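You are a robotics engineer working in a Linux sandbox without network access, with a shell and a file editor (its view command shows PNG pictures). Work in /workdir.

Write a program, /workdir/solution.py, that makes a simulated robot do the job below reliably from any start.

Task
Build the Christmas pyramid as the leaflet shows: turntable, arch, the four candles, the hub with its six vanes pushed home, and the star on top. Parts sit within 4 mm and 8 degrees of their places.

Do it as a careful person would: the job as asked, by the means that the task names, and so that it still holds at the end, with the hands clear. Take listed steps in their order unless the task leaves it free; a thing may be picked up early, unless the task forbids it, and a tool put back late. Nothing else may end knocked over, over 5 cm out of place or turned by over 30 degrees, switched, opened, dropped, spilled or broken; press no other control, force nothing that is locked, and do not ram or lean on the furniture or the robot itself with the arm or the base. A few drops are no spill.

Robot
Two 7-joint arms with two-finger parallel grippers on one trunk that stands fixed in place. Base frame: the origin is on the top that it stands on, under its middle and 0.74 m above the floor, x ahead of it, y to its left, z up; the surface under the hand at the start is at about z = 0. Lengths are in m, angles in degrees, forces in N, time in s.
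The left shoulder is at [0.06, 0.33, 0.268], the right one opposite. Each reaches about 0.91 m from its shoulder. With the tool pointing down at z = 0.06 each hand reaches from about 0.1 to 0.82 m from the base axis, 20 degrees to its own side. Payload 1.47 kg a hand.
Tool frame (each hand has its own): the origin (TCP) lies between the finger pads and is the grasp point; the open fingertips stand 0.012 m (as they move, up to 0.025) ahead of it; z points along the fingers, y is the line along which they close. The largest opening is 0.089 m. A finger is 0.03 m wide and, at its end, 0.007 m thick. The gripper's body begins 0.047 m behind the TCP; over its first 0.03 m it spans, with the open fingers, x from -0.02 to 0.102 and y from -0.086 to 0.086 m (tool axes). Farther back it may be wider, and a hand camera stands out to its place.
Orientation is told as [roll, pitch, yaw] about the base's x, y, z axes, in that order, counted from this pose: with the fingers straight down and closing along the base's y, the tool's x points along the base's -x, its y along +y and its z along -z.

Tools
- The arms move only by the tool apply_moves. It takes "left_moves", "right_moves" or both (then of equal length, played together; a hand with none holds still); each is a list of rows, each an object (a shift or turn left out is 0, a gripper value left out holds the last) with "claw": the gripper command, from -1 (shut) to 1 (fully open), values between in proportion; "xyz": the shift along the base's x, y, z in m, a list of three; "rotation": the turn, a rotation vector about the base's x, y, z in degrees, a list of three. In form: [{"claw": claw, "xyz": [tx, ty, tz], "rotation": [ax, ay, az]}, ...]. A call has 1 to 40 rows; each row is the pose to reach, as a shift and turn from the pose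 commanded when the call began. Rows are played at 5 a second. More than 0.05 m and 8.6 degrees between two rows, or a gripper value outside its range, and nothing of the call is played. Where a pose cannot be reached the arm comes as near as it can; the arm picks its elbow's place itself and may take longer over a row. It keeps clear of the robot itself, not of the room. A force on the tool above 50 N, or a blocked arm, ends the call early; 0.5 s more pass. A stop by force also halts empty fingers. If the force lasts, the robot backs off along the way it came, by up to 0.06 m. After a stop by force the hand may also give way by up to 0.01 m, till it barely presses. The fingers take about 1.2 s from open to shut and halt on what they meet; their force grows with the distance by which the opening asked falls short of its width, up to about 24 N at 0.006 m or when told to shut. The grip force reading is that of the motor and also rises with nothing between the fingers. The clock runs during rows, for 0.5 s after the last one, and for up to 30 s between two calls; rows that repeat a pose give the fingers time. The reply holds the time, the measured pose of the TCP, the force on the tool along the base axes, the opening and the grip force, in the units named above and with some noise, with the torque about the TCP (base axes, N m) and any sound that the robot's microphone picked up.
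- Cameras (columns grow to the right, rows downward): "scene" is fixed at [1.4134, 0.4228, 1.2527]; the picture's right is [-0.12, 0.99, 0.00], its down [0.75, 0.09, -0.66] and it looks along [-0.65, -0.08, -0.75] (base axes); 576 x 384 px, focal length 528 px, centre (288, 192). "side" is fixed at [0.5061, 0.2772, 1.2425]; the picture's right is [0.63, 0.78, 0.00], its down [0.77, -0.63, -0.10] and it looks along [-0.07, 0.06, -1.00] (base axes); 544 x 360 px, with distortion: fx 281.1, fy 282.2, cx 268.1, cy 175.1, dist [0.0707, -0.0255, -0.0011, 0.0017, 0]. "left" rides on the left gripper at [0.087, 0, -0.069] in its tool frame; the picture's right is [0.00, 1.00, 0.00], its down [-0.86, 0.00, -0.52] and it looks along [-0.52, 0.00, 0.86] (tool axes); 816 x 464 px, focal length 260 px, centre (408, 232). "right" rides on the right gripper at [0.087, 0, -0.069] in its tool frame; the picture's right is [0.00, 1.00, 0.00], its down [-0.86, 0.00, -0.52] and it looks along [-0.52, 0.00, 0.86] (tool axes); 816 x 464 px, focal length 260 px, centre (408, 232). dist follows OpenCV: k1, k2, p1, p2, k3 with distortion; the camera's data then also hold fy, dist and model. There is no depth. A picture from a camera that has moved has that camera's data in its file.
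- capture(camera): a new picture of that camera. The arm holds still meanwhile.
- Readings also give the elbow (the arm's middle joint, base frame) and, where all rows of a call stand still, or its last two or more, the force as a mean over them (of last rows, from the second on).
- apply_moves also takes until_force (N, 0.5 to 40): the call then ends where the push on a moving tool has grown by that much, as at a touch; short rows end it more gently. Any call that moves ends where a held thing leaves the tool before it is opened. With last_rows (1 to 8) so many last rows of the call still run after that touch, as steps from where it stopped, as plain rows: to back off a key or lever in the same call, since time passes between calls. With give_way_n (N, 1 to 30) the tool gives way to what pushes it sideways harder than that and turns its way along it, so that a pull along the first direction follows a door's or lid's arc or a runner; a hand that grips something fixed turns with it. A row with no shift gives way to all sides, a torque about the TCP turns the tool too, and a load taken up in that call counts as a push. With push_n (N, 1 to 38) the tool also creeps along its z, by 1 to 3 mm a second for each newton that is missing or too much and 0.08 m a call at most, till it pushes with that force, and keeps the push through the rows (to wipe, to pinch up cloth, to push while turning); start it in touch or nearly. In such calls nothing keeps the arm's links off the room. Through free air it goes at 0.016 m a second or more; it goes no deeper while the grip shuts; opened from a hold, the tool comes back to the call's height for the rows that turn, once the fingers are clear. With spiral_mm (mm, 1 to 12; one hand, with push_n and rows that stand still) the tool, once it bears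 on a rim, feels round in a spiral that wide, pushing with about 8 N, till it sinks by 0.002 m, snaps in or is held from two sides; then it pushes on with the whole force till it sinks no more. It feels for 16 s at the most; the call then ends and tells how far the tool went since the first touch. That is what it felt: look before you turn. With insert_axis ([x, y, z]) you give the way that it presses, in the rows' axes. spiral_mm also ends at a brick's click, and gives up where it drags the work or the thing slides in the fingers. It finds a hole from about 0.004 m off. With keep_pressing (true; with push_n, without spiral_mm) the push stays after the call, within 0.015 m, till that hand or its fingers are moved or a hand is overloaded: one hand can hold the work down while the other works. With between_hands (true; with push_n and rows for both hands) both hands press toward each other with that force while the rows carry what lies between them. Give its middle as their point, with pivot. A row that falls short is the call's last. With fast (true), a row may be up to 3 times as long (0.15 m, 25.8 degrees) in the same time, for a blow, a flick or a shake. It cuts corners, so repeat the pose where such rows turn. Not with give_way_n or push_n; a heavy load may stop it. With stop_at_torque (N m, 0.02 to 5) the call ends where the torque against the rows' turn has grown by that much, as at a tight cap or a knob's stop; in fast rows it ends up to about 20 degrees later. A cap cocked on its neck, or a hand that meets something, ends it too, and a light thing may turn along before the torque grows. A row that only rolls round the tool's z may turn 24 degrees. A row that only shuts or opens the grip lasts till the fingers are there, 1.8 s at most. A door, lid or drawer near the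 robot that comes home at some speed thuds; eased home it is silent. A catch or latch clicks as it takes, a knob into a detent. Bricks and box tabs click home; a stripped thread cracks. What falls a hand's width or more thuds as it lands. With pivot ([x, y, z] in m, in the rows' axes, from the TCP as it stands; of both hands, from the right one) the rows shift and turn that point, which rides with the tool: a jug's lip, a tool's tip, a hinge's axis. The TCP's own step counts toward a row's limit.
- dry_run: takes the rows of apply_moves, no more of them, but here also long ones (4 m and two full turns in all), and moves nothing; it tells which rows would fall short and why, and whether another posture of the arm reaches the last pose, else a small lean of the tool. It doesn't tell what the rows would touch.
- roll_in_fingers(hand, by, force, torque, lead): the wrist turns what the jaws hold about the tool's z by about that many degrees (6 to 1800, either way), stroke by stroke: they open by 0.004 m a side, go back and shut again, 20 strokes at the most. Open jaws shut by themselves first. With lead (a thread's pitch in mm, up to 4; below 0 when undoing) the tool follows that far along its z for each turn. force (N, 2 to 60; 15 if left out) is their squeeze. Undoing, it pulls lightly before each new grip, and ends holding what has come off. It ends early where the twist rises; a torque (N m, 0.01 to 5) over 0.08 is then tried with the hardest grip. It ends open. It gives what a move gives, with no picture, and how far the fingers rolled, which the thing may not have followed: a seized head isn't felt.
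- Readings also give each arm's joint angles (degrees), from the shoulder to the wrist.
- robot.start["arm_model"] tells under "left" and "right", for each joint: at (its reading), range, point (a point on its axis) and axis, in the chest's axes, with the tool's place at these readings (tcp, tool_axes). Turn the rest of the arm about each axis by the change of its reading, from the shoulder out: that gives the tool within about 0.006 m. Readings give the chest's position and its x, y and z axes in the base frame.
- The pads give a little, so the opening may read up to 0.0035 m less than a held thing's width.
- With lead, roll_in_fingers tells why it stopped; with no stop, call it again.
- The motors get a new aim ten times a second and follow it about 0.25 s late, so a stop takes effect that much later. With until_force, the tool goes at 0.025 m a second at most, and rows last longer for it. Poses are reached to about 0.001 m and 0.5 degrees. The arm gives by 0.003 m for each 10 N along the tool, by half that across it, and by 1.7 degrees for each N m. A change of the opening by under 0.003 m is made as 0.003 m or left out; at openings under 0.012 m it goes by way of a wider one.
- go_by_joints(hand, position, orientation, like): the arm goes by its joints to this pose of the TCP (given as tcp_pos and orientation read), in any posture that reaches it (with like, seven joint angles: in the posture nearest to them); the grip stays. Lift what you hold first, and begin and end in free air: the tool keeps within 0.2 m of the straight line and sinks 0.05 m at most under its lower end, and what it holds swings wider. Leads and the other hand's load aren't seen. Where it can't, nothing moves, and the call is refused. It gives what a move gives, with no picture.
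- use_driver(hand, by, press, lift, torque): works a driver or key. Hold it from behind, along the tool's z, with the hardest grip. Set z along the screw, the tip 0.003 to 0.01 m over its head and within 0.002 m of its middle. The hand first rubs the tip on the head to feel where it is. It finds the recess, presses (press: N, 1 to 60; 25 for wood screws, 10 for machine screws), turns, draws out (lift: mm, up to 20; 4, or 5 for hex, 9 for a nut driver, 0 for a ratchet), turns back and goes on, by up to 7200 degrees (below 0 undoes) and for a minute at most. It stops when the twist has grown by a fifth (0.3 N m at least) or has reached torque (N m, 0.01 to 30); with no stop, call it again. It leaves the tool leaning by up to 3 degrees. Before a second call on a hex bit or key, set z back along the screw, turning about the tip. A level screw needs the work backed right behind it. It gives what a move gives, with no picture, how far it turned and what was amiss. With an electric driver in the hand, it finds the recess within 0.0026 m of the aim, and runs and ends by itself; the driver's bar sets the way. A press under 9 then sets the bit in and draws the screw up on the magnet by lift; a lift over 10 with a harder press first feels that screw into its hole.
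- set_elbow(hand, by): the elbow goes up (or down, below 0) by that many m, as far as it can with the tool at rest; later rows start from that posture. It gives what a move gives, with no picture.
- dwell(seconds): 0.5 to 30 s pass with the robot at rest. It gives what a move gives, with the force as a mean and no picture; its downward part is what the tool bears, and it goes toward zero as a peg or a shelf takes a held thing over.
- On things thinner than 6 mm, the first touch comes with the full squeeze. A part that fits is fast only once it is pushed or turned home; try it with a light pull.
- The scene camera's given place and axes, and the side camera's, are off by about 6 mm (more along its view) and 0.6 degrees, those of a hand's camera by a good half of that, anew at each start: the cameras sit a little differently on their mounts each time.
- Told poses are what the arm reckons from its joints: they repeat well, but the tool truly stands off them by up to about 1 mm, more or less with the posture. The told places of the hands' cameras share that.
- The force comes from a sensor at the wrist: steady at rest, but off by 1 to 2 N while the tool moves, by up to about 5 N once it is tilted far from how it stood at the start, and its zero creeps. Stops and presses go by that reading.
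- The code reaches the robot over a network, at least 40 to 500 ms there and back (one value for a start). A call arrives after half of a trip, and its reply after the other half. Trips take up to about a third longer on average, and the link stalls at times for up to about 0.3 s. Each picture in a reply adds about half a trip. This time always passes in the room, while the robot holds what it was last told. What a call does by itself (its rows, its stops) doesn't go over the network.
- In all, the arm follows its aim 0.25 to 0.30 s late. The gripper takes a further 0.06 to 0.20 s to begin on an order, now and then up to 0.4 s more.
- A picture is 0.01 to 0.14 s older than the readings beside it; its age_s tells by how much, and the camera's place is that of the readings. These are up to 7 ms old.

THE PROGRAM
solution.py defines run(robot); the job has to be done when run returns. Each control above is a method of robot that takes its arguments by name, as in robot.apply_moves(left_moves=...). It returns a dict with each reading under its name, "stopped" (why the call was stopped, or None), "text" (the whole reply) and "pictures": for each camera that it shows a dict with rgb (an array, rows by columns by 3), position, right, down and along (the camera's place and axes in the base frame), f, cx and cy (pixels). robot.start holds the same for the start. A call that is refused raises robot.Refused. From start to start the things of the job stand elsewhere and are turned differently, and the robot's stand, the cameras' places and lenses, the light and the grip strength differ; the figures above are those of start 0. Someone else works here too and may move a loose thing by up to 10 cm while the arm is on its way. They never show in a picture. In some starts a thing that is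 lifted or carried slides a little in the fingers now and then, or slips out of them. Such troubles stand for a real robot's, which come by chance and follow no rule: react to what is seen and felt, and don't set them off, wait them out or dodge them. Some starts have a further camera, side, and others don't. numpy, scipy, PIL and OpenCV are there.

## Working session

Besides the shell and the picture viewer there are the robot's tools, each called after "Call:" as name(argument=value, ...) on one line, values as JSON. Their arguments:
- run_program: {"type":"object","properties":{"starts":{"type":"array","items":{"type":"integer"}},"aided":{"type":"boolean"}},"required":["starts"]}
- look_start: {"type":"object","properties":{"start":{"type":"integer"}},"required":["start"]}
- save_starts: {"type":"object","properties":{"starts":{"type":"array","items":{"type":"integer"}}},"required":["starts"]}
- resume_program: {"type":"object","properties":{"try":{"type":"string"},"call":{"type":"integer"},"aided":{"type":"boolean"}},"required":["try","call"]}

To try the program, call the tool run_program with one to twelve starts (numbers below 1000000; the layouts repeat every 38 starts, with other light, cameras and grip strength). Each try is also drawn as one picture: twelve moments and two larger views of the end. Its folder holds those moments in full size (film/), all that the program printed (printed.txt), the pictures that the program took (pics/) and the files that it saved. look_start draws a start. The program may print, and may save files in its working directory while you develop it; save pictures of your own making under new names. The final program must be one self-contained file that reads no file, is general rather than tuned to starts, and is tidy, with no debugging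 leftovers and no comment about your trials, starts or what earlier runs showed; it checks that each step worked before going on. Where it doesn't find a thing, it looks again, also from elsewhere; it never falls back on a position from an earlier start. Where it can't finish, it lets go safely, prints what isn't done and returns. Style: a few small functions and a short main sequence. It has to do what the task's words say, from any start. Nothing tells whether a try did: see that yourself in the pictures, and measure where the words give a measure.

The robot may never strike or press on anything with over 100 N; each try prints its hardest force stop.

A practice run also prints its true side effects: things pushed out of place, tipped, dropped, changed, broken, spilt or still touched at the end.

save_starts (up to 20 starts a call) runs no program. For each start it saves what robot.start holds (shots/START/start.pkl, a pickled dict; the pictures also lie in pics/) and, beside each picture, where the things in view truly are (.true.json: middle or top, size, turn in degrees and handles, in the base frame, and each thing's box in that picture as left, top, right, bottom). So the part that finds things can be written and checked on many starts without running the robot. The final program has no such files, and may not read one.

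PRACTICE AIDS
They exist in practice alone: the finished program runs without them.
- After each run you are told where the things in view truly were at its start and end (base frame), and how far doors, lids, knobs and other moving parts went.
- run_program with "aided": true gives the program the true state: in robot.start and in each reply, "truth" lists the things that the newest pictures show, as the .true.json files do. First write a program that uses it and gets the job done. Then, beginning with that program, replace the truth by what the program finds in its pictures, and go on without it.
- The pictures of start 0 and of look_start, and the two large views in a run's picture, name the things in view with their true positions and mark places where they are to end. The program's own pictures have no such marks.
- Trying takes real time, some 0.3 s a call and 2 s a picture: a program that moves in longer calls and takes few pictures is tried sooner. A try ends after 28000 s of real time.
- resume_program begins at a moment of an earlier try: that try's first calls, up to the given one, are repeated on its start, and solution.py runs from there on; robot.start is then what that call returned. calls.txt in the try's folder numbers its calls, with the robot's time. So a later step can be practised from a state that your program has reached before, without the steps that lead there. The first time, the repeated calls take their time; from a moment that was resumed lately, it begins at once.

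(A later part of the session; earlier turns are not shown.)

```bash
cd /workdir; sed -n '/\[209 /,/\[230 /p' runs/039_start394/log.txt | grep -v "capture\|maybe" | cut -c1-190; echo ...; sed -n '/\[380 /,/\[470 /p' runs/039_start394/log.txt | grep -v "capture\|maybe" | cut -c1-170 | head -90
```

```text
   see vane 0.64 [747.5 403.3  11.5] y-144.8 t3.3 e[-1.1 -0.7 -0.6] | vane rack 0.70 [713.  348.3  -0.5] y-144.7 t0.0 e[-0.  -0.7 -1.5]
   [210 891s/6.1] apply_m left t=397.9 [747.8 404.1  89.1] [-0.3, 0.0, -145.0] F [-0.2, 0.8, -0.7] w 24.8  
   [211 895s/3.5] apply_m left t=399.3 [747.7 403.1  89.1] [-0.3, 0.0, -145.0] F [-0.3, 1.0, -0.5] w 3.1  
   [212 900s/5.6] apply_m left t=402.0 [747.8 403.2 129.5] [-0.3, 0.0, -145.0] F [-0.3, 1.1, -0.4] w 3.1  
   [213 913s/11.7] go_by_j left t=406.0 [311.1 519.  390.6] [-0.2, 0.1, 5.5] F [-0.3, 0.9, -0.6] w 0.0 [-38 -30   1 118   0  92 148] heard: thud | stopped (left hand): the held thing left th
Trying again, as the vane slipped out of the fingers.
   [214 915s/2.0] apply_m right t=407.2 [398.5 237.8 242.2] [0.0, -0.2, -140.1] F [-0.5, 0.4, -0.1] w 76.3  
   [215 919s/4.0] apply_m right t=409.8 [398.6 237.8 287.1] [0.0, -0.2, -140.1] F [-0.6, 0.2, -0.4] w 76.3  
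   [216 922s/3.3] go_by_j right t=413.1 [ 370.6 -384.8  390.4] [0.0, -0.1, 150.8] F [-0.4, 0.4, 0.1] w 76.3 [-10 -30   0 118   0  92  19] 
   [217 929s/7.3] go_by_j left t=419.3 [303.  459.  319.7] [0.0, 0.1, 82.1] F [-0.2, 0.9, -0.4] w 0.0 [ -28  -40    0  136    0   84 -126] 
   [218 931s/2.1] apply_m left t=421.3 [303.  459.  319.7] [0.0, 0.0, 82.1] F [-0.3, 0.9, -0.7] w 88.7  
   [220 936s/2.5] go_by_j left t=424.1 [370.5 510.2 320.6] [0.0, 0.0, 172.1] F [-0.4, 0.8, -0.7] w 88.7 [-31 -23   0 125   0  79 -38] 
   [222 940s/3.0] go_by_j left t=426.5 [319.6 578.1 320.2] [0.1, -0.2, -98.1] F [-0.2, 1.0, -0.5] w 88.7 [-43 -23  -1 124   0  79  38] 
   [224 945s/3.0] go_by_j left t=429.3 [251.8 526.5 320.2] [0.2, -0.1, -7.9] F [-0.2, 0.9, -0.5] w 88.7 [-47 -41   1 136   0  84 126] 
find vane [299.42 538.25   1.53] -170.9 159 4
   see vane 0.91 [299.4 538.2   1.5] y-170.9 t90.0 e[-0.3 -1.3 -0.5]
   [226 965s/8.9] go_by_j left t=439.6 [317.9 510.2 390.9] [-0.1, -0.2, -25.1] F [-0.4, 0.7, -0.3] w 88.7 [-35 -30   0 118   0  92 120] 
{-15: 9999, 0: 9999, 15: 285, 30: 224, 45: 156, 60: 138, 75: 133, 90: 9999}
   [227 972s/4.8] go_by_j right t=444.1 [400.7 236.4 270.3] [0.0, 0.0, -140.3] F [-0.3, 0.6, 0.0] w 76.3 [58 44  1 46 -1 90 20] 
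   see hub 0.79 [398.7 237.4 198.3] y10.4 t0.2 e[-0.3  0.4  0.3] | turntable 0.75 [399.7 237.9  22.6] y135.3 t0.2 e[0.3 0.8 0.6] | base 0.73 [400.  237.8   0.5] y45.5 t0.1 e[-0.   0.9  1. ]
   [229 976s/2.3] apply_m right t=446.3 [399.4 236.8 254.2] [0.0, 0.0, -140.4] F [-0.6, 0.5, -0.2] w 76.3  
   [230 979s/2.3] apply_m right t=448.9 [398.5 237.3 241.3] [0.0, 0.0, -140.4] F [-0.4, 0.0, -0.3] w 76.3  
...
   [380 1749s/1.7] go_by_j right t=721.6 [401.4 230.7 271.9] [-0.1, 0.0, -80.1] F [-0.1, -0.5, -0.1] w 76.3 [ 59  43  -1  49   1  89 -42] 
   see hub 0.81 [399.  237.3 198.3] y-110.4 t2.7 e[-0.8  0.8  0.3] | turntable 0.70 [398.8 238.3  23.7] y139.1 t0.2 e[-1.6  1.3  1.7] | base 0.65 [398.7 238.4   1.1] y45.
   [382 1754s/2.1] apply_m right t=724.1 [398.4 238.3 253.4] [0.0, 0.0, -80.1] F [0.0, -0.2, -0.6] w 76.3  
   [383 1757s/2.7] apply_m right t=726.8 [399.4 236.7 241.9] [0.0, 0.0, -80.1] F [0.0, 0.0, -0.5] w 76.3  
   [384 1760s/3.8] apply_m right t=728.8 [399.4 236.7 241.9] [0.0, 0.0, -80.1] F [-0.1, -0.2, -0.4] w 56.1  
   [385 1765s/4.8] apply_m right t=730.0 [401.6 237.9 241.8] [-2.7, -0.7, -69.9] F [-0.3, -0.5, 0.8] w 56.1  
   [386 1767s/2.1] apply_m right t=731.2 [401.5 237.8 241.2] [-2.7, -0.7, -69.9] F [-0.2, -0.3, -0.3] w 75.6  
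   [387 1770s/2.3] apply_m right t=733.3 [401.9 238.4 263.4] [-2.7, -0.7, -69.9] F [0.0, -0.1, -0.6] w 75.6  
   [388 1773s/3.1] apply_m right t=736.3 [399.5 237.7 263.8] [0.2, 0.0, -130.1] F [-0.1, -0.5, -0.4] w 75.6  
   see hub 0.77 [399.  237.1 198.4] y-99.8 t0.7 e[-1.2  0.2  0.4] | turntable 0.68 [399.8 238.1  23.3] y139.3 t0.4 e[-0.9  0.9  1.3] | base 0.73 [399.8 238.2   0.6] y45.5
   [390 1777s/2.2] apply_m right t=738.6 [398.8 236.8 253.2] [0.2, -0.1, -130.0] F [0.1, -0.5, -0.6] w 75.6  
   [391 1780s/2.6] apply_m right t=741.1 [399.3 236.9 241.2] [0.2, -0.1, -130.0] F [0.0, -0.5, -0.6] w 75.6  
   [392 1785s/4.7] apply_m right t=743.1 [399.4 236.9 241.2] [0.2, 0.0, -130.0] F [0.2, -0.2, -0.6] w 56.1  
   [393 1794s/9.9] apply_m right t=745.9 [399.8 238.3 241. ] [-0.7, -0.3, -70.0] F [0.2, -0.6, -0.4] w 56.1  
===== vane
nothing suits
   [394 1837s/31.7] apply_m right t=758.3 [399.8 238.2 241. ] [-0.7, -0.3, -70.1] F [0.3, -0.2, -0.5] w 76.3  
   [395 1841s/3.7] apply_m right t=761.0 [400.  238.5 285.7] [-0.7, -0.3, -70.0] F [0.2, -0.4, -0.6] w 76.3  
nothing suits
   [396 1856s/8.1] go_by_j right t=767.4 [ 368.9 -385.3  390.9] [-0.1, 0.0, -139.9] F [0.1, -0.2, -0.7] w 76.3 [ -9 -30  -1 118   0  92 -50] 
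   [397 1858s/2.2] apply_m left t=768.9 [317.8 509.9 391.1] [-0.2, 0.0, -24.9] F [-0.8, 0.8, 0.2] w 0.0  
   [398 1860s/2.5] go_by_j left t=770.7 [230.4 349.8 229.6] [-50.2, -33.8, -33.6] F [-0.9, 1.1, 0.9] w 0.0 [-44 -24  -6 150  26 105  77] 
   [399 1863s/3.0] go_by_j left t=773.2 [298.4 584.9  80.4] [-0.1, 20.0, -90.1] F [-1.3, 1.0, -0.1] w 0.0 [-43 -12  -2 162 -43  22  84] 
   see vane 0.91 [301.1 538.9   1.4] y-170.6 t90.0 e[ 1.1 -0.6 -0.6]
   [401 1870s/4.5] apply_m left t=776.6 [299.6 586.3  31.4] [0.0, 20.0, -90.0] F [-1.4, 1.4, 1.1] w 0.0  
   [402 1871s/1.8] apply_m left t=777.7 [299.5 585.9  31.4] [0.0, 20.0, -90.1] F [-1.5, 0.7, 1.6] w 0.0  stopped in row 2 (left hand): the force on the tool changed by as
   [403 1876s/4.6] apply_m left t=780.8 [287.9 614.3  31.1] [0.0, 20.0, -90.0] F [-1.5, 0.1, 2.7] w 0.0  
   [404 1879s/3.5] apply_m left t=783.8 [287.6 614.1  80.6] [0.0, 20.0, -90.0] F [-1.0, 1.0, 0.2] w 0.0  
Trying again, as the vane could not be taken from where it was.
   [405 1884s/4.3] go_by_j left t=786.9 [131.8 472.1 343.4] [-34.4, 2.7, -48.0] F [-1.0, 1.3, 0.3] w 0.0 [-40 -34  -8 128  -9 120  86] 
   [406 1893s/8.6] go_by_j left t=791.8 [297.1 478.3 320.1] [0.0, 0.1, 86.0] F [-0.9, 1.1, 0.4] w 0.0 [ -32  -39    0  136    0   84 -126] 
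   [407 1896s/3.0] apply_m left t=793.9 [297.  478.8 320. ] [-0.1, 0.1, 86.0] F [-1.0, 1.2, 0.3] w 88.7  
   [409 1902s/3.9] go_by_j left t=796.6 [361.1 534.5 320. ] [0.2, -0.1, 176.0] F [-1.0, 1.1, 0.4] w 88.7 [-33 -22  -1 124   0  79 -38] 
   [411 1907s/3.4] go_by_j left t=799.1 [305.  599.5 320.5] [0.1, 0.0, -93.9] F [-0.7, 1.1, 0.2] w 88.7 [-48 -22   0 124   0  78  38] 
   [413 1914s/3.6] go_by_j left t=801.9 [240.9 542.8 320.5] [0.1, 0.1, -3.9] F [-0.9, 1.0, 0.6] w 88.7 [-51 -39   1 136   0  84 126] 
find vane [297.76 547.71   1.51] 8.7 146 4
   see vane 0.91 [297.8 547.7   1.5] y8.7 t90.0 e[-0.7 -1.8 -0.5]
   [415 1937s/11.9] go_by_j left t=812.4 [318.3 510.3 391. ] [0.1, 0.0, -25.0] F [-0.7, 1.0, 0.5] w 88.7 [-36 -30   0 118   0  92 120] 
{-15: 9999, 0: 9999, 15: 9999, 30: 402, 45: 384, 60: 378, 75: 355, 90: 354}
   [416 1946s/6.2] go_by_j right t=817.4 [401.1 235.8 270.7] [-0.1, 0.1, -69.8] F [0.0, -0.4, -0.6] w 76.3 [ 57  44   4  46  -2  90 -50] 
   see hub 0.80 [398.7 237.3 198.5] y-39.8 t0.4 e[-1.3  0.1  0.5] | turntable 0.69 [398.7 238.5  23.3] y139.2 t0.4 e[-1.4  0.8  1.3] | base 0.62 [398.7 238.6   0.5] y42.9
   [418 1953s/3.4] apply_m right t=819.9 [399.5 237.1 253.3] [-0.1, 0.1, -69.9] F [0.3, 0.0, -0.6] w 76.3  
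   [419 1956s/3.5] apply_m right t=822.4 [398.4 236.9 241.7] [-0.1, 0.1, -69.9] F [0.1, 0.0, -0.4] w 76.3  
   [420 1961s/5.0] apply_m right t=824.4 [398.5 236.9 241.9] [-0.1, 0.2, -69.9] F [0.1, -0.1, -0.2] w 56.1  
   [421 1965s/3.8] apply_m right t=825.4 [398.5 236.9 241.9] [-0.1, 0.2, -69.9] F [0.2, -0.1, -0.3] w 56.1  
===== vane
choose vane left 439 pitch 70 grip 1 pad [12.   22.35] 40
   [422 1979s/11.7] apply_m left t=829.0 [318.1 510.3 390.7] [0.0, -0.1, -24.9] F [-0.6, 1.3, 0.8] w 51.5  
   [423 1989s/10.1] go_by_j left t=831.7 [277.3 654.2 705.2] [51.3, 48.3, -55.0] F [-0.6, 0.8, 0.2] w 51.5 [-58 -39   4 104 -12  50  49] 
   [424 1996s/6.3] go_by_j left t=833.3 [283.4 638.4 152.2] [-0.1, -20.0, -81.0] F [-0.8, 1.3, 1.0] w 51.5 [-58   1  -3 128  13  68  31] 
   [425 1999s/3.9] go_by_j left t=834.4 [287.7 614.9  86.7] [-0.1, -19.9, -81.1] F [-0.6, 1.1, 0.6] w 51.5 [-56   5  -2 136  16  56  30] 
   see vane 0.85 [298.7 547.1   1.6] y8.9 t90.0 e[ 0.  -2.4 -0.4]
   [427 2010s/8.3] apply_m left t=837.2 [287.5 615.4  51. ] [-0.1, -19.9, -81.1] F [-0.8, 1.2, 1.0] w 51.5  
   see vane 0.81 [299.1 546.5   1.3] y9.0 t90.0 e[ 0.3 -3.  -0.7]
   [429 2032s/19.9] apply_m left t=843.7 [288.  615.   26.6] [-0.1, -19.9, -81.1] F [-0.9, 1.0, 1.1] w 51.5  stopped in row 28 (left hand): the force on the tool changed 
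   [430 2038s/6.2] apply_m left t=845.5 [288.3 615.4  27.9] [0.0, -20.1, -81.1] F [-1.5, 1.5, 4.1] w 41.8  
   [431 2048s/10.2] apply_m left t=848.1 [287.5 614.6  65.9] [0.0, -20.2, -81.1] F [-0.8, 1.4, 0.6] w 41.8  
Trying again, as the left arm finds no way.
   [432 2055s/5.7] go_by_j left t=849.9 [288.6 616.2  68. ] [0.0, -20.1, -81.1] F [-0.8, 1.2, 0.4] w 41.8 [-55   8  -3 136  17  53  29] 
   [433 2077s/22.1] apply_m left t=856.3 [288.1 615.   27.9] [0.0, -20.1, -81.1] F [-0.8, 1.2, 0.7] w 41.8  stopped in row 29 (left hand): the force on the tool changed b
   [434 2081s/4.0] apply_m left t=857.3 [288.1 615.   27.9] [0.0, -20.1, -81.1] F [-0.8, 1.2, 0.5] w 51.5  
   [435 2089s/8.4] apply_m left t=860.0 [285.9 630.3  70.1] [0.0, -20.1, -81.1] F [-0.9, 1.2, 0.5] w 51.5  
   [436 2092s/2.7] apply_m right t=861.2 [398.5 236.9 241.9] [-0.1, 0.2, -69.9] F [0.2, -0.1, -0.1] w 76.3  
   [437 2096s/3.5] apply_m right t=863.9 [398.9 236.8 286.5] [-0.1, 0.2, -69.9] F [0.2, -0.1, -0.2] w 76.3  
   [438 2098s/1.9] go_by_j left t=865.3 [282.8 653.4 136. ] [0.0, -20.1, -81.1] F [-1.0, 1.0, 0.4] w 51.5 [-56   5  -6 126  14  66  30] 
   [439 2101s/3.7] go_by_j left t=867.9 [127.1 543.  632.7] [-7.7, 41.9, -72.3] F [-0.9, 1.3, -0.1] w 51.5 [-67 -43  15  94 -29 105  43] 
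   [440 2103s/1.5] go_by_j left t=869.4 [318.2 510.9 389.9] [-0.5, -0.1, -117.1] F [-1.0, 1.0, 0.3] w 51.5 [-34 -30   0 118   0  92  28] 
{-15: 9999, 0: 9999, 15: 9999, 30: 510, 45: 388, 60: 377, 75: 351, 90: 347}
   [441 2107s/2.4] go_by_j right t=872.4 [398.9 237.3 271.7] [0.0, 0.2, -69.9] F [0.4, -0.2, -0.4] w 76.3 [ 57  44   4  46  -3  90 -50] 
   see hub 0.79 [398.4 237.4 198.5] y-39.6 t1.8 e[-0.8  0.8  0.5] | turntable 0.68 [398.4 238.5  23.1] y139.4 t0.4 e[-1.6  0.8  1.1] | base 0.63 [398.4 238.6   0.4] y42.9
   [443 2112s/2.2] apply_m right t=875.0 [398.5 237.3 254.7] [-0.1, 0.2, -69.9] F [0.3, -0.2, -0.4] w 76.3  
   [444 2114s/2.4] apply_m right t=877.6 [398.5 237.3 240.8] [-0.1, 0.2, -69.9] F [0.3, -0.3, -0.4] w 76.3  
   [445 2120s/5.4] apply_m right t=880.0 [398.5 237.3 240.9] [-0.1, 0.2, -69.9] F [0.4, -0.3, 0.0] w 56.1  
   [446 2123s/3.8] apply_m right t=881.1 [399.1 238.  241.1] [-1.2, -1.2, -64.9] F [0.2, -0.5, -0.3] w 56.1  
===== vane
choose vane left 468 pitch 70 grip 1 pad [12.   22.35] 36
   [447 2135s/9.4] go_by_j left t=884.9 [278.2 653.5 704.1] [51.6, 47.8, -54.8] F [-0.8, 0.8, 0.7] w 51.5 [-57 -39   4 105 -12  50  50] 
   [448 2141s/6.3] go_by_j left t=887.4 [284.7 637.6 152.5] [0.1, -20.0, -81.2] F [-0.8, 1.3, 1.0] w 51.5 [-58   1  -3 128  13  68  31] 
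   [449 2145s/3.4] go_by_j left t=888.4 [288.4 614.3  86.9] [0.0, -20.1, -81.2] F [-0.8, 1.4, 0.8] w 51.5 [-56   5  -2 136  16  56  30] 
   see vane 0.84 [298.5 545.9   1.6] y8.7 t90.0 e[ 0.9 -1.6 -0.4]
   [451 2155s/8.7] apply_m left t=891.1 [288.3 613.5  51. ] [0.1, -20.0, -81.2] F [-0.6, 1.4, 1.0] w 51.5  
   see vane 0.77 [298.9 545.7   1.7] y8.7 t90.0 e[ 1.4 -1.8 -0.3]
   [453 2174s/17.8] apply_m left t=897.8 [288.5 614.4  26.6] [0.1, -20.0, -81.2] F [-0.9, 1.3, 1.0] w 51.5  stopped in row 29 (left hand): the force on the tool changed b
   [454 2181s/6.1] apply_m left t=899.8 [288.1 614.3  27.9] [0.0, -19.8, -81.2] F [-0.6, 1.1, 4.2] w 41.8  
   [455 2190s/9.2] apply_m left t=902.4 [288.1 614.1  66.8] [0.0, -19.8, -81.1] F [-0.7, 1.1, 0.6] w 41.8  
Trying again, as the left arm finds no way.
   [456 2198s/6.7] go_by_j left t=904.5 [288.8 615.   68.6] [0.0, -19.8, -81.1] F [-1.0, 1.2, 0.6] w 41.8 [-55   7  -3 136  17  53  29] 
   [457 2220s/22.1] apply_m left t=911.1 [288.2 614.3  28. ] [0.0, -19.8, -81.1] F [-0.9, 1.6, 1.2] w 41.8  stopped in row 30 (left hand): the force on the tool changed b
   [458 2223s/3.7] apply_m left t=912.4 [288.2 614.3  27.9] [0.0, -19.8, -81.1] F [-0.9, 1.1, 0.8] w 51.5  
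   [459 2232s/8.7] apply_m left t=915.4 [285.5 629.2  69.7] [0.0, -19.8, -81.1] F [-1.0, 1.2, 0.8] w 51.5  
```

```bash
cd /workdir; ls; wc -l src/*.py; cat dev/mk.sh; cat dev/ed.py; cat src/1*.py
```

```text
__pycache__
cases
dev
pics
runs
shots
solution.py
src
start0
tmp
  252 src/1_geometry.py
   75 src/2_things.py
  310 src/3_sight.py
  305 src/4_motion.py
  262 src/5_cell.py
  397 src/6_job.py
 1601 total
#!/bin/bash
# [DROP=dict] [ONLY=tuple] mk.sh [run calls]: development build, optionally fast-forwarding through the first calls of a recorded try
cd /workdir
cat src/[1-6]*.py dev/tail.py > solution.py
cat src/[1-6]*.py > tmp/lib.py
if [ -n "$1" ]; then sed -i "s#^REPLAY = .*#REPLAY = ('/workdir/runs/$1/calls.pkl', $2)#" solution.py; fi
if [ -n "$DROP" ]; then sed -i "s#^DROP = .*#DROP = $DROP#" solution.py; fi
if [ -n "$ONLY" ]; then sed -i "s#^ONLY = .*#ONLY = $ONLY#" solution.py; fi
python -m py_compile solution.py
def sub(f,a,b):
    f='/workdir/src/'+{1:'1_geometry',2:'2_things',3:'3_sight',4:'4_motion',5:'5_cell',6:'6_job'}[f]+'.py'
    s=open(f).read(); assert s.count(a)==1,(f,a,s.count(a)); open(f,'w').write(s.replace(a,b))
"""Builds the Christmas pyramid from the parts on the table, as the leaflet shows.

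Every thing is a small solid model. It is found by its colour in the pictures of the hand cameras
and then fitted to their edges; the same models keep the arms clear. Lengths are in mm, angles in
degrees, and a pose is a 4 x 4 matrix.
"""
import contextlib
import copy
import functools
import itertools
from collections import Counter, namedtuple

import cv2
import numpy as np
from numpy.linalg import inv, norm
from scipy.ndimage import binary_opening, maximum_filter
from scipy.sparse.csgraph import dijkstra
from scipy.spatial import ConvexHull
from scipy.spatial.distance import cdist
from scipy.spatial.transform import Rotation


class Hopeless(Exception):
    """The job can't be finished."""


class Trouble(Exception):
    """A step did not work."""


class NoWay(Trouble):
    """An arm can't get somewhere."""


class Missing(Trouble):
    """A thing has to be looked for again."""

    def __init__(self, thing, why="is not where it was"):
        super().__init__(f"the {NAMES[thing.shape]} {why}")
        self.thing = thing


# ---------------------------------------------------------------- geometry

RANDOM = np.random.default_rng(0)
AROUND = Rotation.random(120, RANDOM).apply((0, 0, 1))


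def pose(at=(0, 0, 0), turn=(0, 0, 0)):
    T = np.tile(np.eye(4), (*np.shape(at)[:-1], 1, 1))
    T[..., :3, :3], T[..., :3, 3] = Rotation.from_rotvec(turn, degrees=True).as_matrix(), at
    return T


def pose_of_axes(at, axes):
    return pose(at, Rotation.from_matrix(np.transpose(axes)).as_rotvec(degrees=True))


def shift(x=0, y=0, z=0):
    return pose((x, y, z))


def turn(x=0, y=0, z=0):
    return pose(turn=(x, y, z))


def turn_of(T):
    return Rotation.from_matrix(T[..., :3, :3]).as_rotvec(degrees=True)


def bearing_of(v):
    return np.degrees(np.arctan2(v[1], v[0]))


def yaw_of(T):
    return bearing_of(T[:, 0])


def tilt_of(T):
    return np.degrees(np.arccos(np.clip(T[2, 2], -1, 1)))


def level(T):
    """The pose set upright, if it leans only a little."""
    return shift(*T[:3, 3]) @ turn(z=yaw_of(T)) if tilt_of(T) < 10 else T


def apply(T, points):
    return np.asarray(points) @ np.swapaxes(T[..., :3, :3], -1, -2) + T[..., None, :3, 3]


def unit(v):
    return v / np.maximum(norm(v, axis=-1, keepdims=True), 1e-9)


def in_batches(function, items):
    """The function's results for many items, worked out a few at a time to spare memory."""
    if len(items) <= 1000:
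        return function(items)
    return np.concatenate([function(items[i:i + 1000]) for i in range(0, len(items), 1000)])


def one_per_cell(places, size):
    """The indices of the first place in each cell of a grid."""
    return np.unique(places // size, axis=0, return_index=True)[1]


class Frame:
    """A pose within a parent frame. With a shape it is a thing that is seen and kept clear of."""

    def __init__(self, local=np.eye(4), parent=None, shape=None):
        self.local, self.parent, self.shape = local, parent, shape

    @property
    def pose(self):
        return self.parent.pose @ self.local if self.parent else self.local

    @property
    def chain(self):
        """This frame and those that carry it."""
        return [self, *(self.parent.chain if self.parent else ())]

    @property
    def stack(self):
        """This thing and the things that it stands on."""
        return [frame for frame in self.chain if frame.shape]

    @property
    def holder(self):
        """The thing that this frame is fixed to, if any."""
        return next((frame for frame in self.chain[1:] if frame.shape), None)

    def rides_on(self, frame):
        return frame in self.chain

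    def attach(self, parent):
        self.local, self.parent = inv(parent.pose) @ self.pose, parent

    def hides(self, eye, points):
        back = inv(self.pose)
        return self.shape.hides(apply(back, [eye])[0], apply(back, points))


class Shape:
    """Convex solids, each a stack of corner loops, and marks: (loop, normal) drawn on their faces."""

    def __init__(self, solids, marks=()):
        self.solids = [np.asarray(loops, float) for loops in solids]
        edges, planes = zip(*map(self.edges_and_planes, self.solids))
        self.planes = np.vstack(planes)
        self.first = np.cumsum([0] + [len(p) for p in planes[:-1]])
        corners = np.vstack([loops.reshape(-1, 3) for loops in self.solids])
        self.centre = (corners.min(0) + corners.max(0)) / 2
        self.radius = norm(corners - self.centre, axis=1).max()
        edges = np.vstack(edges)
        middle, seam = edges[:, :2].mean(1), False
        for face, across in ((edges[:, 2], edges[:, 3]), (edges[:, 3], edges[:, 2])):
            under, over = (self.distance(middle + 0.6 * across + k * face) for k in (-0.6, 0.6))
            seam = seam | ((under < 0) & (over > 0))
        drawn = [np.stack([loop, np.roll(loop, -1, 0), loop * 0 + n, loop * 0 + n], 1) for loop, n in marks]
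        self.start, self.end, self.face1, self.face2 = np.vstack([edges[~seam], *drawn]).transpose(1, 0, 2)
        self.sharp = (self.face1 * self.face2).sum(1) < 0.6
        self.sharp[(~seam).sum():] = True
        self.points = np.linspace(self.start, self.end, 13).reshape(-1, 3)

    @staticmethod
    def edges_and_planes(loops):
        """Edges as (start, end, normal, normal) and bounding planes as (normal, offset)."""
        after = np.roll(loops, -1, 1)
        sides = unit(np.cross(after[:-1] - loops[1:], after[1:] - loops[:-1]))
        caps = unit(np.cross(loops, after).sum(1))[[0, -1], None].repeat(loops.shape[1], 1)
        faces, on = np.vstack([caps[:1], sides, caps[1:]]), np.vstack([loops[:1], loops])
        faces *= np.sign(((on - loops.mean((0, 1))) * faces).sum(2))[..., None]
        around = np.stack([loops, after, faces[:-1], faces[1:]], 2)
        along = np.stack([loops[:-1], loops[1:], faces[1:-1], np.roll(faces[1:-1], 1, 1)], 2)
        normals = np.vstack([faces.reshape(-1, 3), np.eye(3), -np.eye(3)])
        planes = np.c_[normals, (loops @ normals.T).max((0, 1))]
        return np.vstack([around, along]).reshape(-1, 4, 3), np.unique(planes.round(5), axis=0)

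    def distance(self, points):
        """A lower bound of each point's distance from the shape, below zero inside it."""
        heights = lambda points: points @ self.planes[:, :3].T - self.planes[:, 3]
        return in_batches(lambda points: np.maximum.reduceat(heights(points), self.first, 1).min(1), points)

    def contour(self, eye, project, spacing):
        """Points on the edges that face the eye, evenly spaced in the projection, and the edges' directions."""
        front1, front2 = (((eye - self.start) * normal).sum(1) > 0 for normal in (self.face1, self.face2))
        shown = (front1 != front2) | (front1 & self.sharp)
        end, back = self.end[shown], (self.start - self.end)[shown]
        length = norm(project(end + back) - project(end), axis=1).clip(1e-6, 600)
        marks = np.arange(spacing / 2, length.sum(), spacing)
        k = np.searchsorted(length.cumsum(), marks)
        points = end[k] + back[k] * ((length.cumsum()[k] - marks) / length[k])[:, None]
        seen = ~self.hides(eye, points)
        return points[seen], unit(back[k])[seen]

    def contours(self):
        """Equally many contour points, and their directions, as seen from each side AROUND."""
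        found = [np.array(self.contour(self.centre + 400 * side, lambda p: np.cross(p, side), 2)) for side in AROUND]
        return np.stack([each[:, np.linspace(0, each.shape[1] - 1, 32, dtype=int)] for each in found], 1)

    def inner(self):
        """Some points within the shape."""
        points = self.centre + self.radius * RANDOM.uniform(-1, 1, (20000, 3))
        return points[self.distance(points) < -1][:16]

    def hides(self, eye, points):
        """Which of the points have the shape between them and the eye."""
        rays = points - eye
        hidden = norm(np.cross(unit(rays), self.centre - eye), axis=1) < self.radius
        rate = rays[hidden] @ self.planes[:, :3].T + 1e-9
        cut = (self.planes[:, 3] - 0.2 - self.planes[:, :3] @ eye) / rate
        enters = np.maximum.reduceat(np.where(rate < 0, cut, 0), self.first, 1).clip(0)
        leaves = np.minimum.reduceat(np.where(rate > 0, cut, 1), self.first, 1).clip(None, 1)
        hidden[hidden] = (enters < leaves).any(1)
        return hidden


def ring(r, z, x=0, y=0, n=24):
    a = (np.arange(n) + 0.5) * 2 * np.pi / n
    return np.c_[x + r * np.cos(a), y + r * np.sin(a), np.full(n, z)]


def oblong(w, d, z, x=0, y=0):
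    return np.array([(x + i * w / 2, y + j * d / 2, z) for i, j in ((1, 1), (-1, 1), (-1, -1), (1, -1))])


def lathe(profile, x=0, y=0, n=24):
    return np.array([ring(r, z, x, y, n) for r, z in profile])


def box(w, d, z0, z1, x=0, y=0):
    return np.array([oblong(w, d, z, x, y) for z in (z0, z1)])


def slab(w, d, corner=6):
    """A board with rounded corners."""
    loops = lathe([(corner, 0), (corner, 12)], n=16)
    return loops + np.sign(loops) * (w / 2 - corner, d / 2 - corner, 0)


def plate(outline, thickness, y=0):
    """An outline in the x-z plane, given a thickness."""
    return np.array([[(x, y + side * thickness / 2, z) for x, z in outline] for side in (-1, 1)])


def mirrored(half):
    return half + [(-x, z) for x, z in reversed(half)]
```

```bash
cd /workdir; cat src/2*.py
```

```text
# ---------------------------------------------------------------- the things, each with its foot at z = 0

UP = (0, 0, 1)
SIDES = (-1, 1)
CUPS = [(57.3 * i, 57.3 * j) for i in SIDES for j in SIDES]
COLLARS = (-63, -21, 21, 63)
HOUSINGS = [(x, 25 * j) for j in SIDES for x in (-60, 0, 60)]
SLOTS = [turn(z=a) @ shift(28, 0, 14) @ turn(x=35) @ turn(y=90) @ turn(z=-90) for a in range(0, 360, 60)]
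TREES = [(31 * np.cos(a), 31 * np.sin(a)) for a in np.radians((90, 210, 330))]
BOUGHS = ([(12.4, 33), (4.7, 48)], [(9.9, 48), (3.4, 65)], [(6.9, 65), (0.3, 82)])
STAR_RAY = [(0, 0), (5.3, 7.3), (0, 21), (-5.3, 7.3)]

BASE = Shape(
    [lathe([(99.8, 1), (99.8, 12.4), (95.8, 20)], n=64), lathe([(9, 20), (9, 38)]),
     *(box(20.4, 22.2, 20, 38, 64 * i) for i in SIDES), *(lathe([(10.85, 20), (10.85, 34)], *c) for c in CUPS)],
    [(ring(3.3, 38), UP), *((oblong(12.8, 14.8, 38, 64 * i), UP) for i in SIDES),
     *((ring(7.5, 34, *c), UP) for c in CUPS)])
TURNTABLE = Shape(
    [lathe([(46, 20), (46, 26)], n=48), lathe([(6.9, 26), (6.9, 128), (3.5, 136)]), lathe([(3, 0), (3, 20)], n=12),
     lathe([(3, 136), (3, 191.5), (1.2, 196)], n=12), *(lathe(b, *t, n=16) for t in TREES for b in BOUGHS)])
TURNTABLE.inner = Shape(TURNTABLE.solids[:2]).inner  # only the disc and the column are wood
ARCH = Shape(
    [box(32, 14, 150, 164),
     *(plate([(58 * i, 0), (70 * i, 0), (70 * i, 106), (58 * i, 100.5)], 14) for i in SIDES),
     *(plate([(58 * i, 100.5), (70 * i, 106), (16 * i, 164), (16 * i, 150)], 14) for i in SIDES)],
    [(ring(3.55, 164), UP)])
CANDLE = Shape([lathe([(7, 0), (7, 66), (1.3, 74.5)])])
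HUB = Shape(
    [lathe([(32.33, 0), (32.33, 26)], n=6), lathe([(2.9, 26), (2.9, 38)], n=12)],
    [(apply(slot, oblong(12.6, 3.6, 0)), slot[:3, 2]) for slot in SLOTS])
VANE = Shape([plate(mirrored([(6, 18), (21, 73.5), (14, 86)]), 3), box(12, 3, 0, 18)])
STAR = Shape(
    [lathe([(7.8, 0), (7.8, 13.5), (2, 22)]),
     *(apply(shift(z=30) @ turn(y=a), plate(STAR_RAY, 4)) for a in range(0, 360, 72))])
BOARD = Shape(
    [slab(180, 130), lathe([(8, 12), (8, 30)], 0, -35), *(box(20.4, 22.2, 12, 30, 64 * i, 45) for i in SIDES)])
BLOCK = Shape([slab(170, 55), *(lathe([(11, 12), (11, 24)], x) for x in COLLARS)],
              [(ring(7.5, 24, x), UP) for x in COLLARS])
RACK = Shape([slab(190, 95, 8), *(box(20, 11, 12, 24, *h) for h in HOUSINGS)],
             [(oblong(12.6, 3.6, 24, *h), UP) for h in HOUSINGS])
LEAFLET = Shape([[oblong(420, 3, 0, 0, -95), oblong(420, 3, 266, 0, 52)], box(420, 192, 0, 2)])
TRUNK = Shape(
    [lathe([(53, 0), (53, 55)], n=12), box(170, 64, 55, 110, -43), lathe([(24, 110), (24, 900)], -25, n=12),
     *(lathe([(r, 0), (r, top)], 60, 330 * i, n=12) for i in SIDES for r, top in ((80, 130), (66, 300)))])
WALLS = np.array([(0.707, -0.707, 0, 386), (0.707, 0.707, 0, 480), (1, 0, 0, 210)])  # normal and offset

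# The things that stand on the table: the turn after which each looks the same, and its colour at some heights.
LOOKS = {
    BASE: (180, {16: "wood"}), LEAFLET: (360, {1: "white"}), RACK: (180, {10: "wood"}), BLOCK: (180, {10: "wood"}),
    BOARD: (360, {10: "wood"}), TURNTABLE: (120, {24: "wood", 36: "fir", 52: "fir"}), HUB: (60, {8: "red", 22: "red"}),
    STAR: (180, {4: "wood", 12: "wood", 30: "wood"})}
RED = (CANDLE, HUB)
NAMES = {BASE: "base", TURNTABLE: "turntable", ARCH: "arch", CANDLE: "candle", HUB: "hub", VANE: "vane", STAR: "star",
         BOARD: "parts board", BLOCK: "candle block", RACK: "vane rack", LEAFLET: "leaflet"}

# What holds the other parts at first, and the seats of all parts in the leaflet's order.
HOMES = {ARCH: (BOARD, [shift(0, 45, 12)]), CANDLE: (BLOCK, [shift(x, 0, 12) for x in COLLARS]),
         VANE: (RACK, [shift(*housing, 12) for housing in HOUSINGS])}
SEATS = {TURNTABLE: (BASE, [shift(z=22)]), ARCH: (BASE, [shift(z=20)]), CANDLE: (BASE, [shift(*c, 20) for c in CUPS]),
         HUB: (TURNTABLE, [shift(z=176)]), VANE: (HUB, [slot @ shift(z=-15) for slot in SLOTS]),
         STAR: (HUB, [shift(z=26)])}

# How a part is handled: the turn between equal seatings, how deep it goes into its seat and with
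# what push (N), and its grips. The first is the usual one; the others also take it where it lies.
Kind = namedtuple("Kind", "seat_turn depth push grips")
Grip = namedtuple("Grip", "at width opening yaws")
FACES, EDGES, ANY = (0, 180), (90, 270), range(0, 360, 30)
KINDS = {
    TURNTABLE: Kind(30, 16, 3, [Grip((0, 0, 165), 6, 45, ANY), Grip((0, 0, 110), 14, 40, ANY)]),
    ARCH: Kind(180, 48, 5, [Grip((0, 0, 158), 14, 45, FACES), *(Grip((64 * i, 0, 80), 12, 28, EDGES) for i in SIDES)]),
    CANDLE: Kind(30, 14, 5, [Grip((0, 0, 55), 14, 36, ANY), Grip((0, 0, 45), 14, 26, ANY)]),
    HUB: Kind(30, 20, 3, [Grip((0, 0, 17), 56, 76, ANY[1::2]), Grip((0, 0, 15), 64, 80, ANY[::2])]),
    VANE: Kind(180, 15, 8, [Grip((0, 0, 68), 3, 25, FACES), Grip((0, 0, 72), 42, 52, EDGES),
                            Grip((0, 0, 4), 12, 19, EDGES), Grip((0, 0, 36), 25, 38, EDGES)]),
    STAR: Kind(60, 12, 3, [Grip((0, 0, 44.5), 4, 30, FACES), Grip((0, 0, 36), 40, 52, EDGES)])}
```

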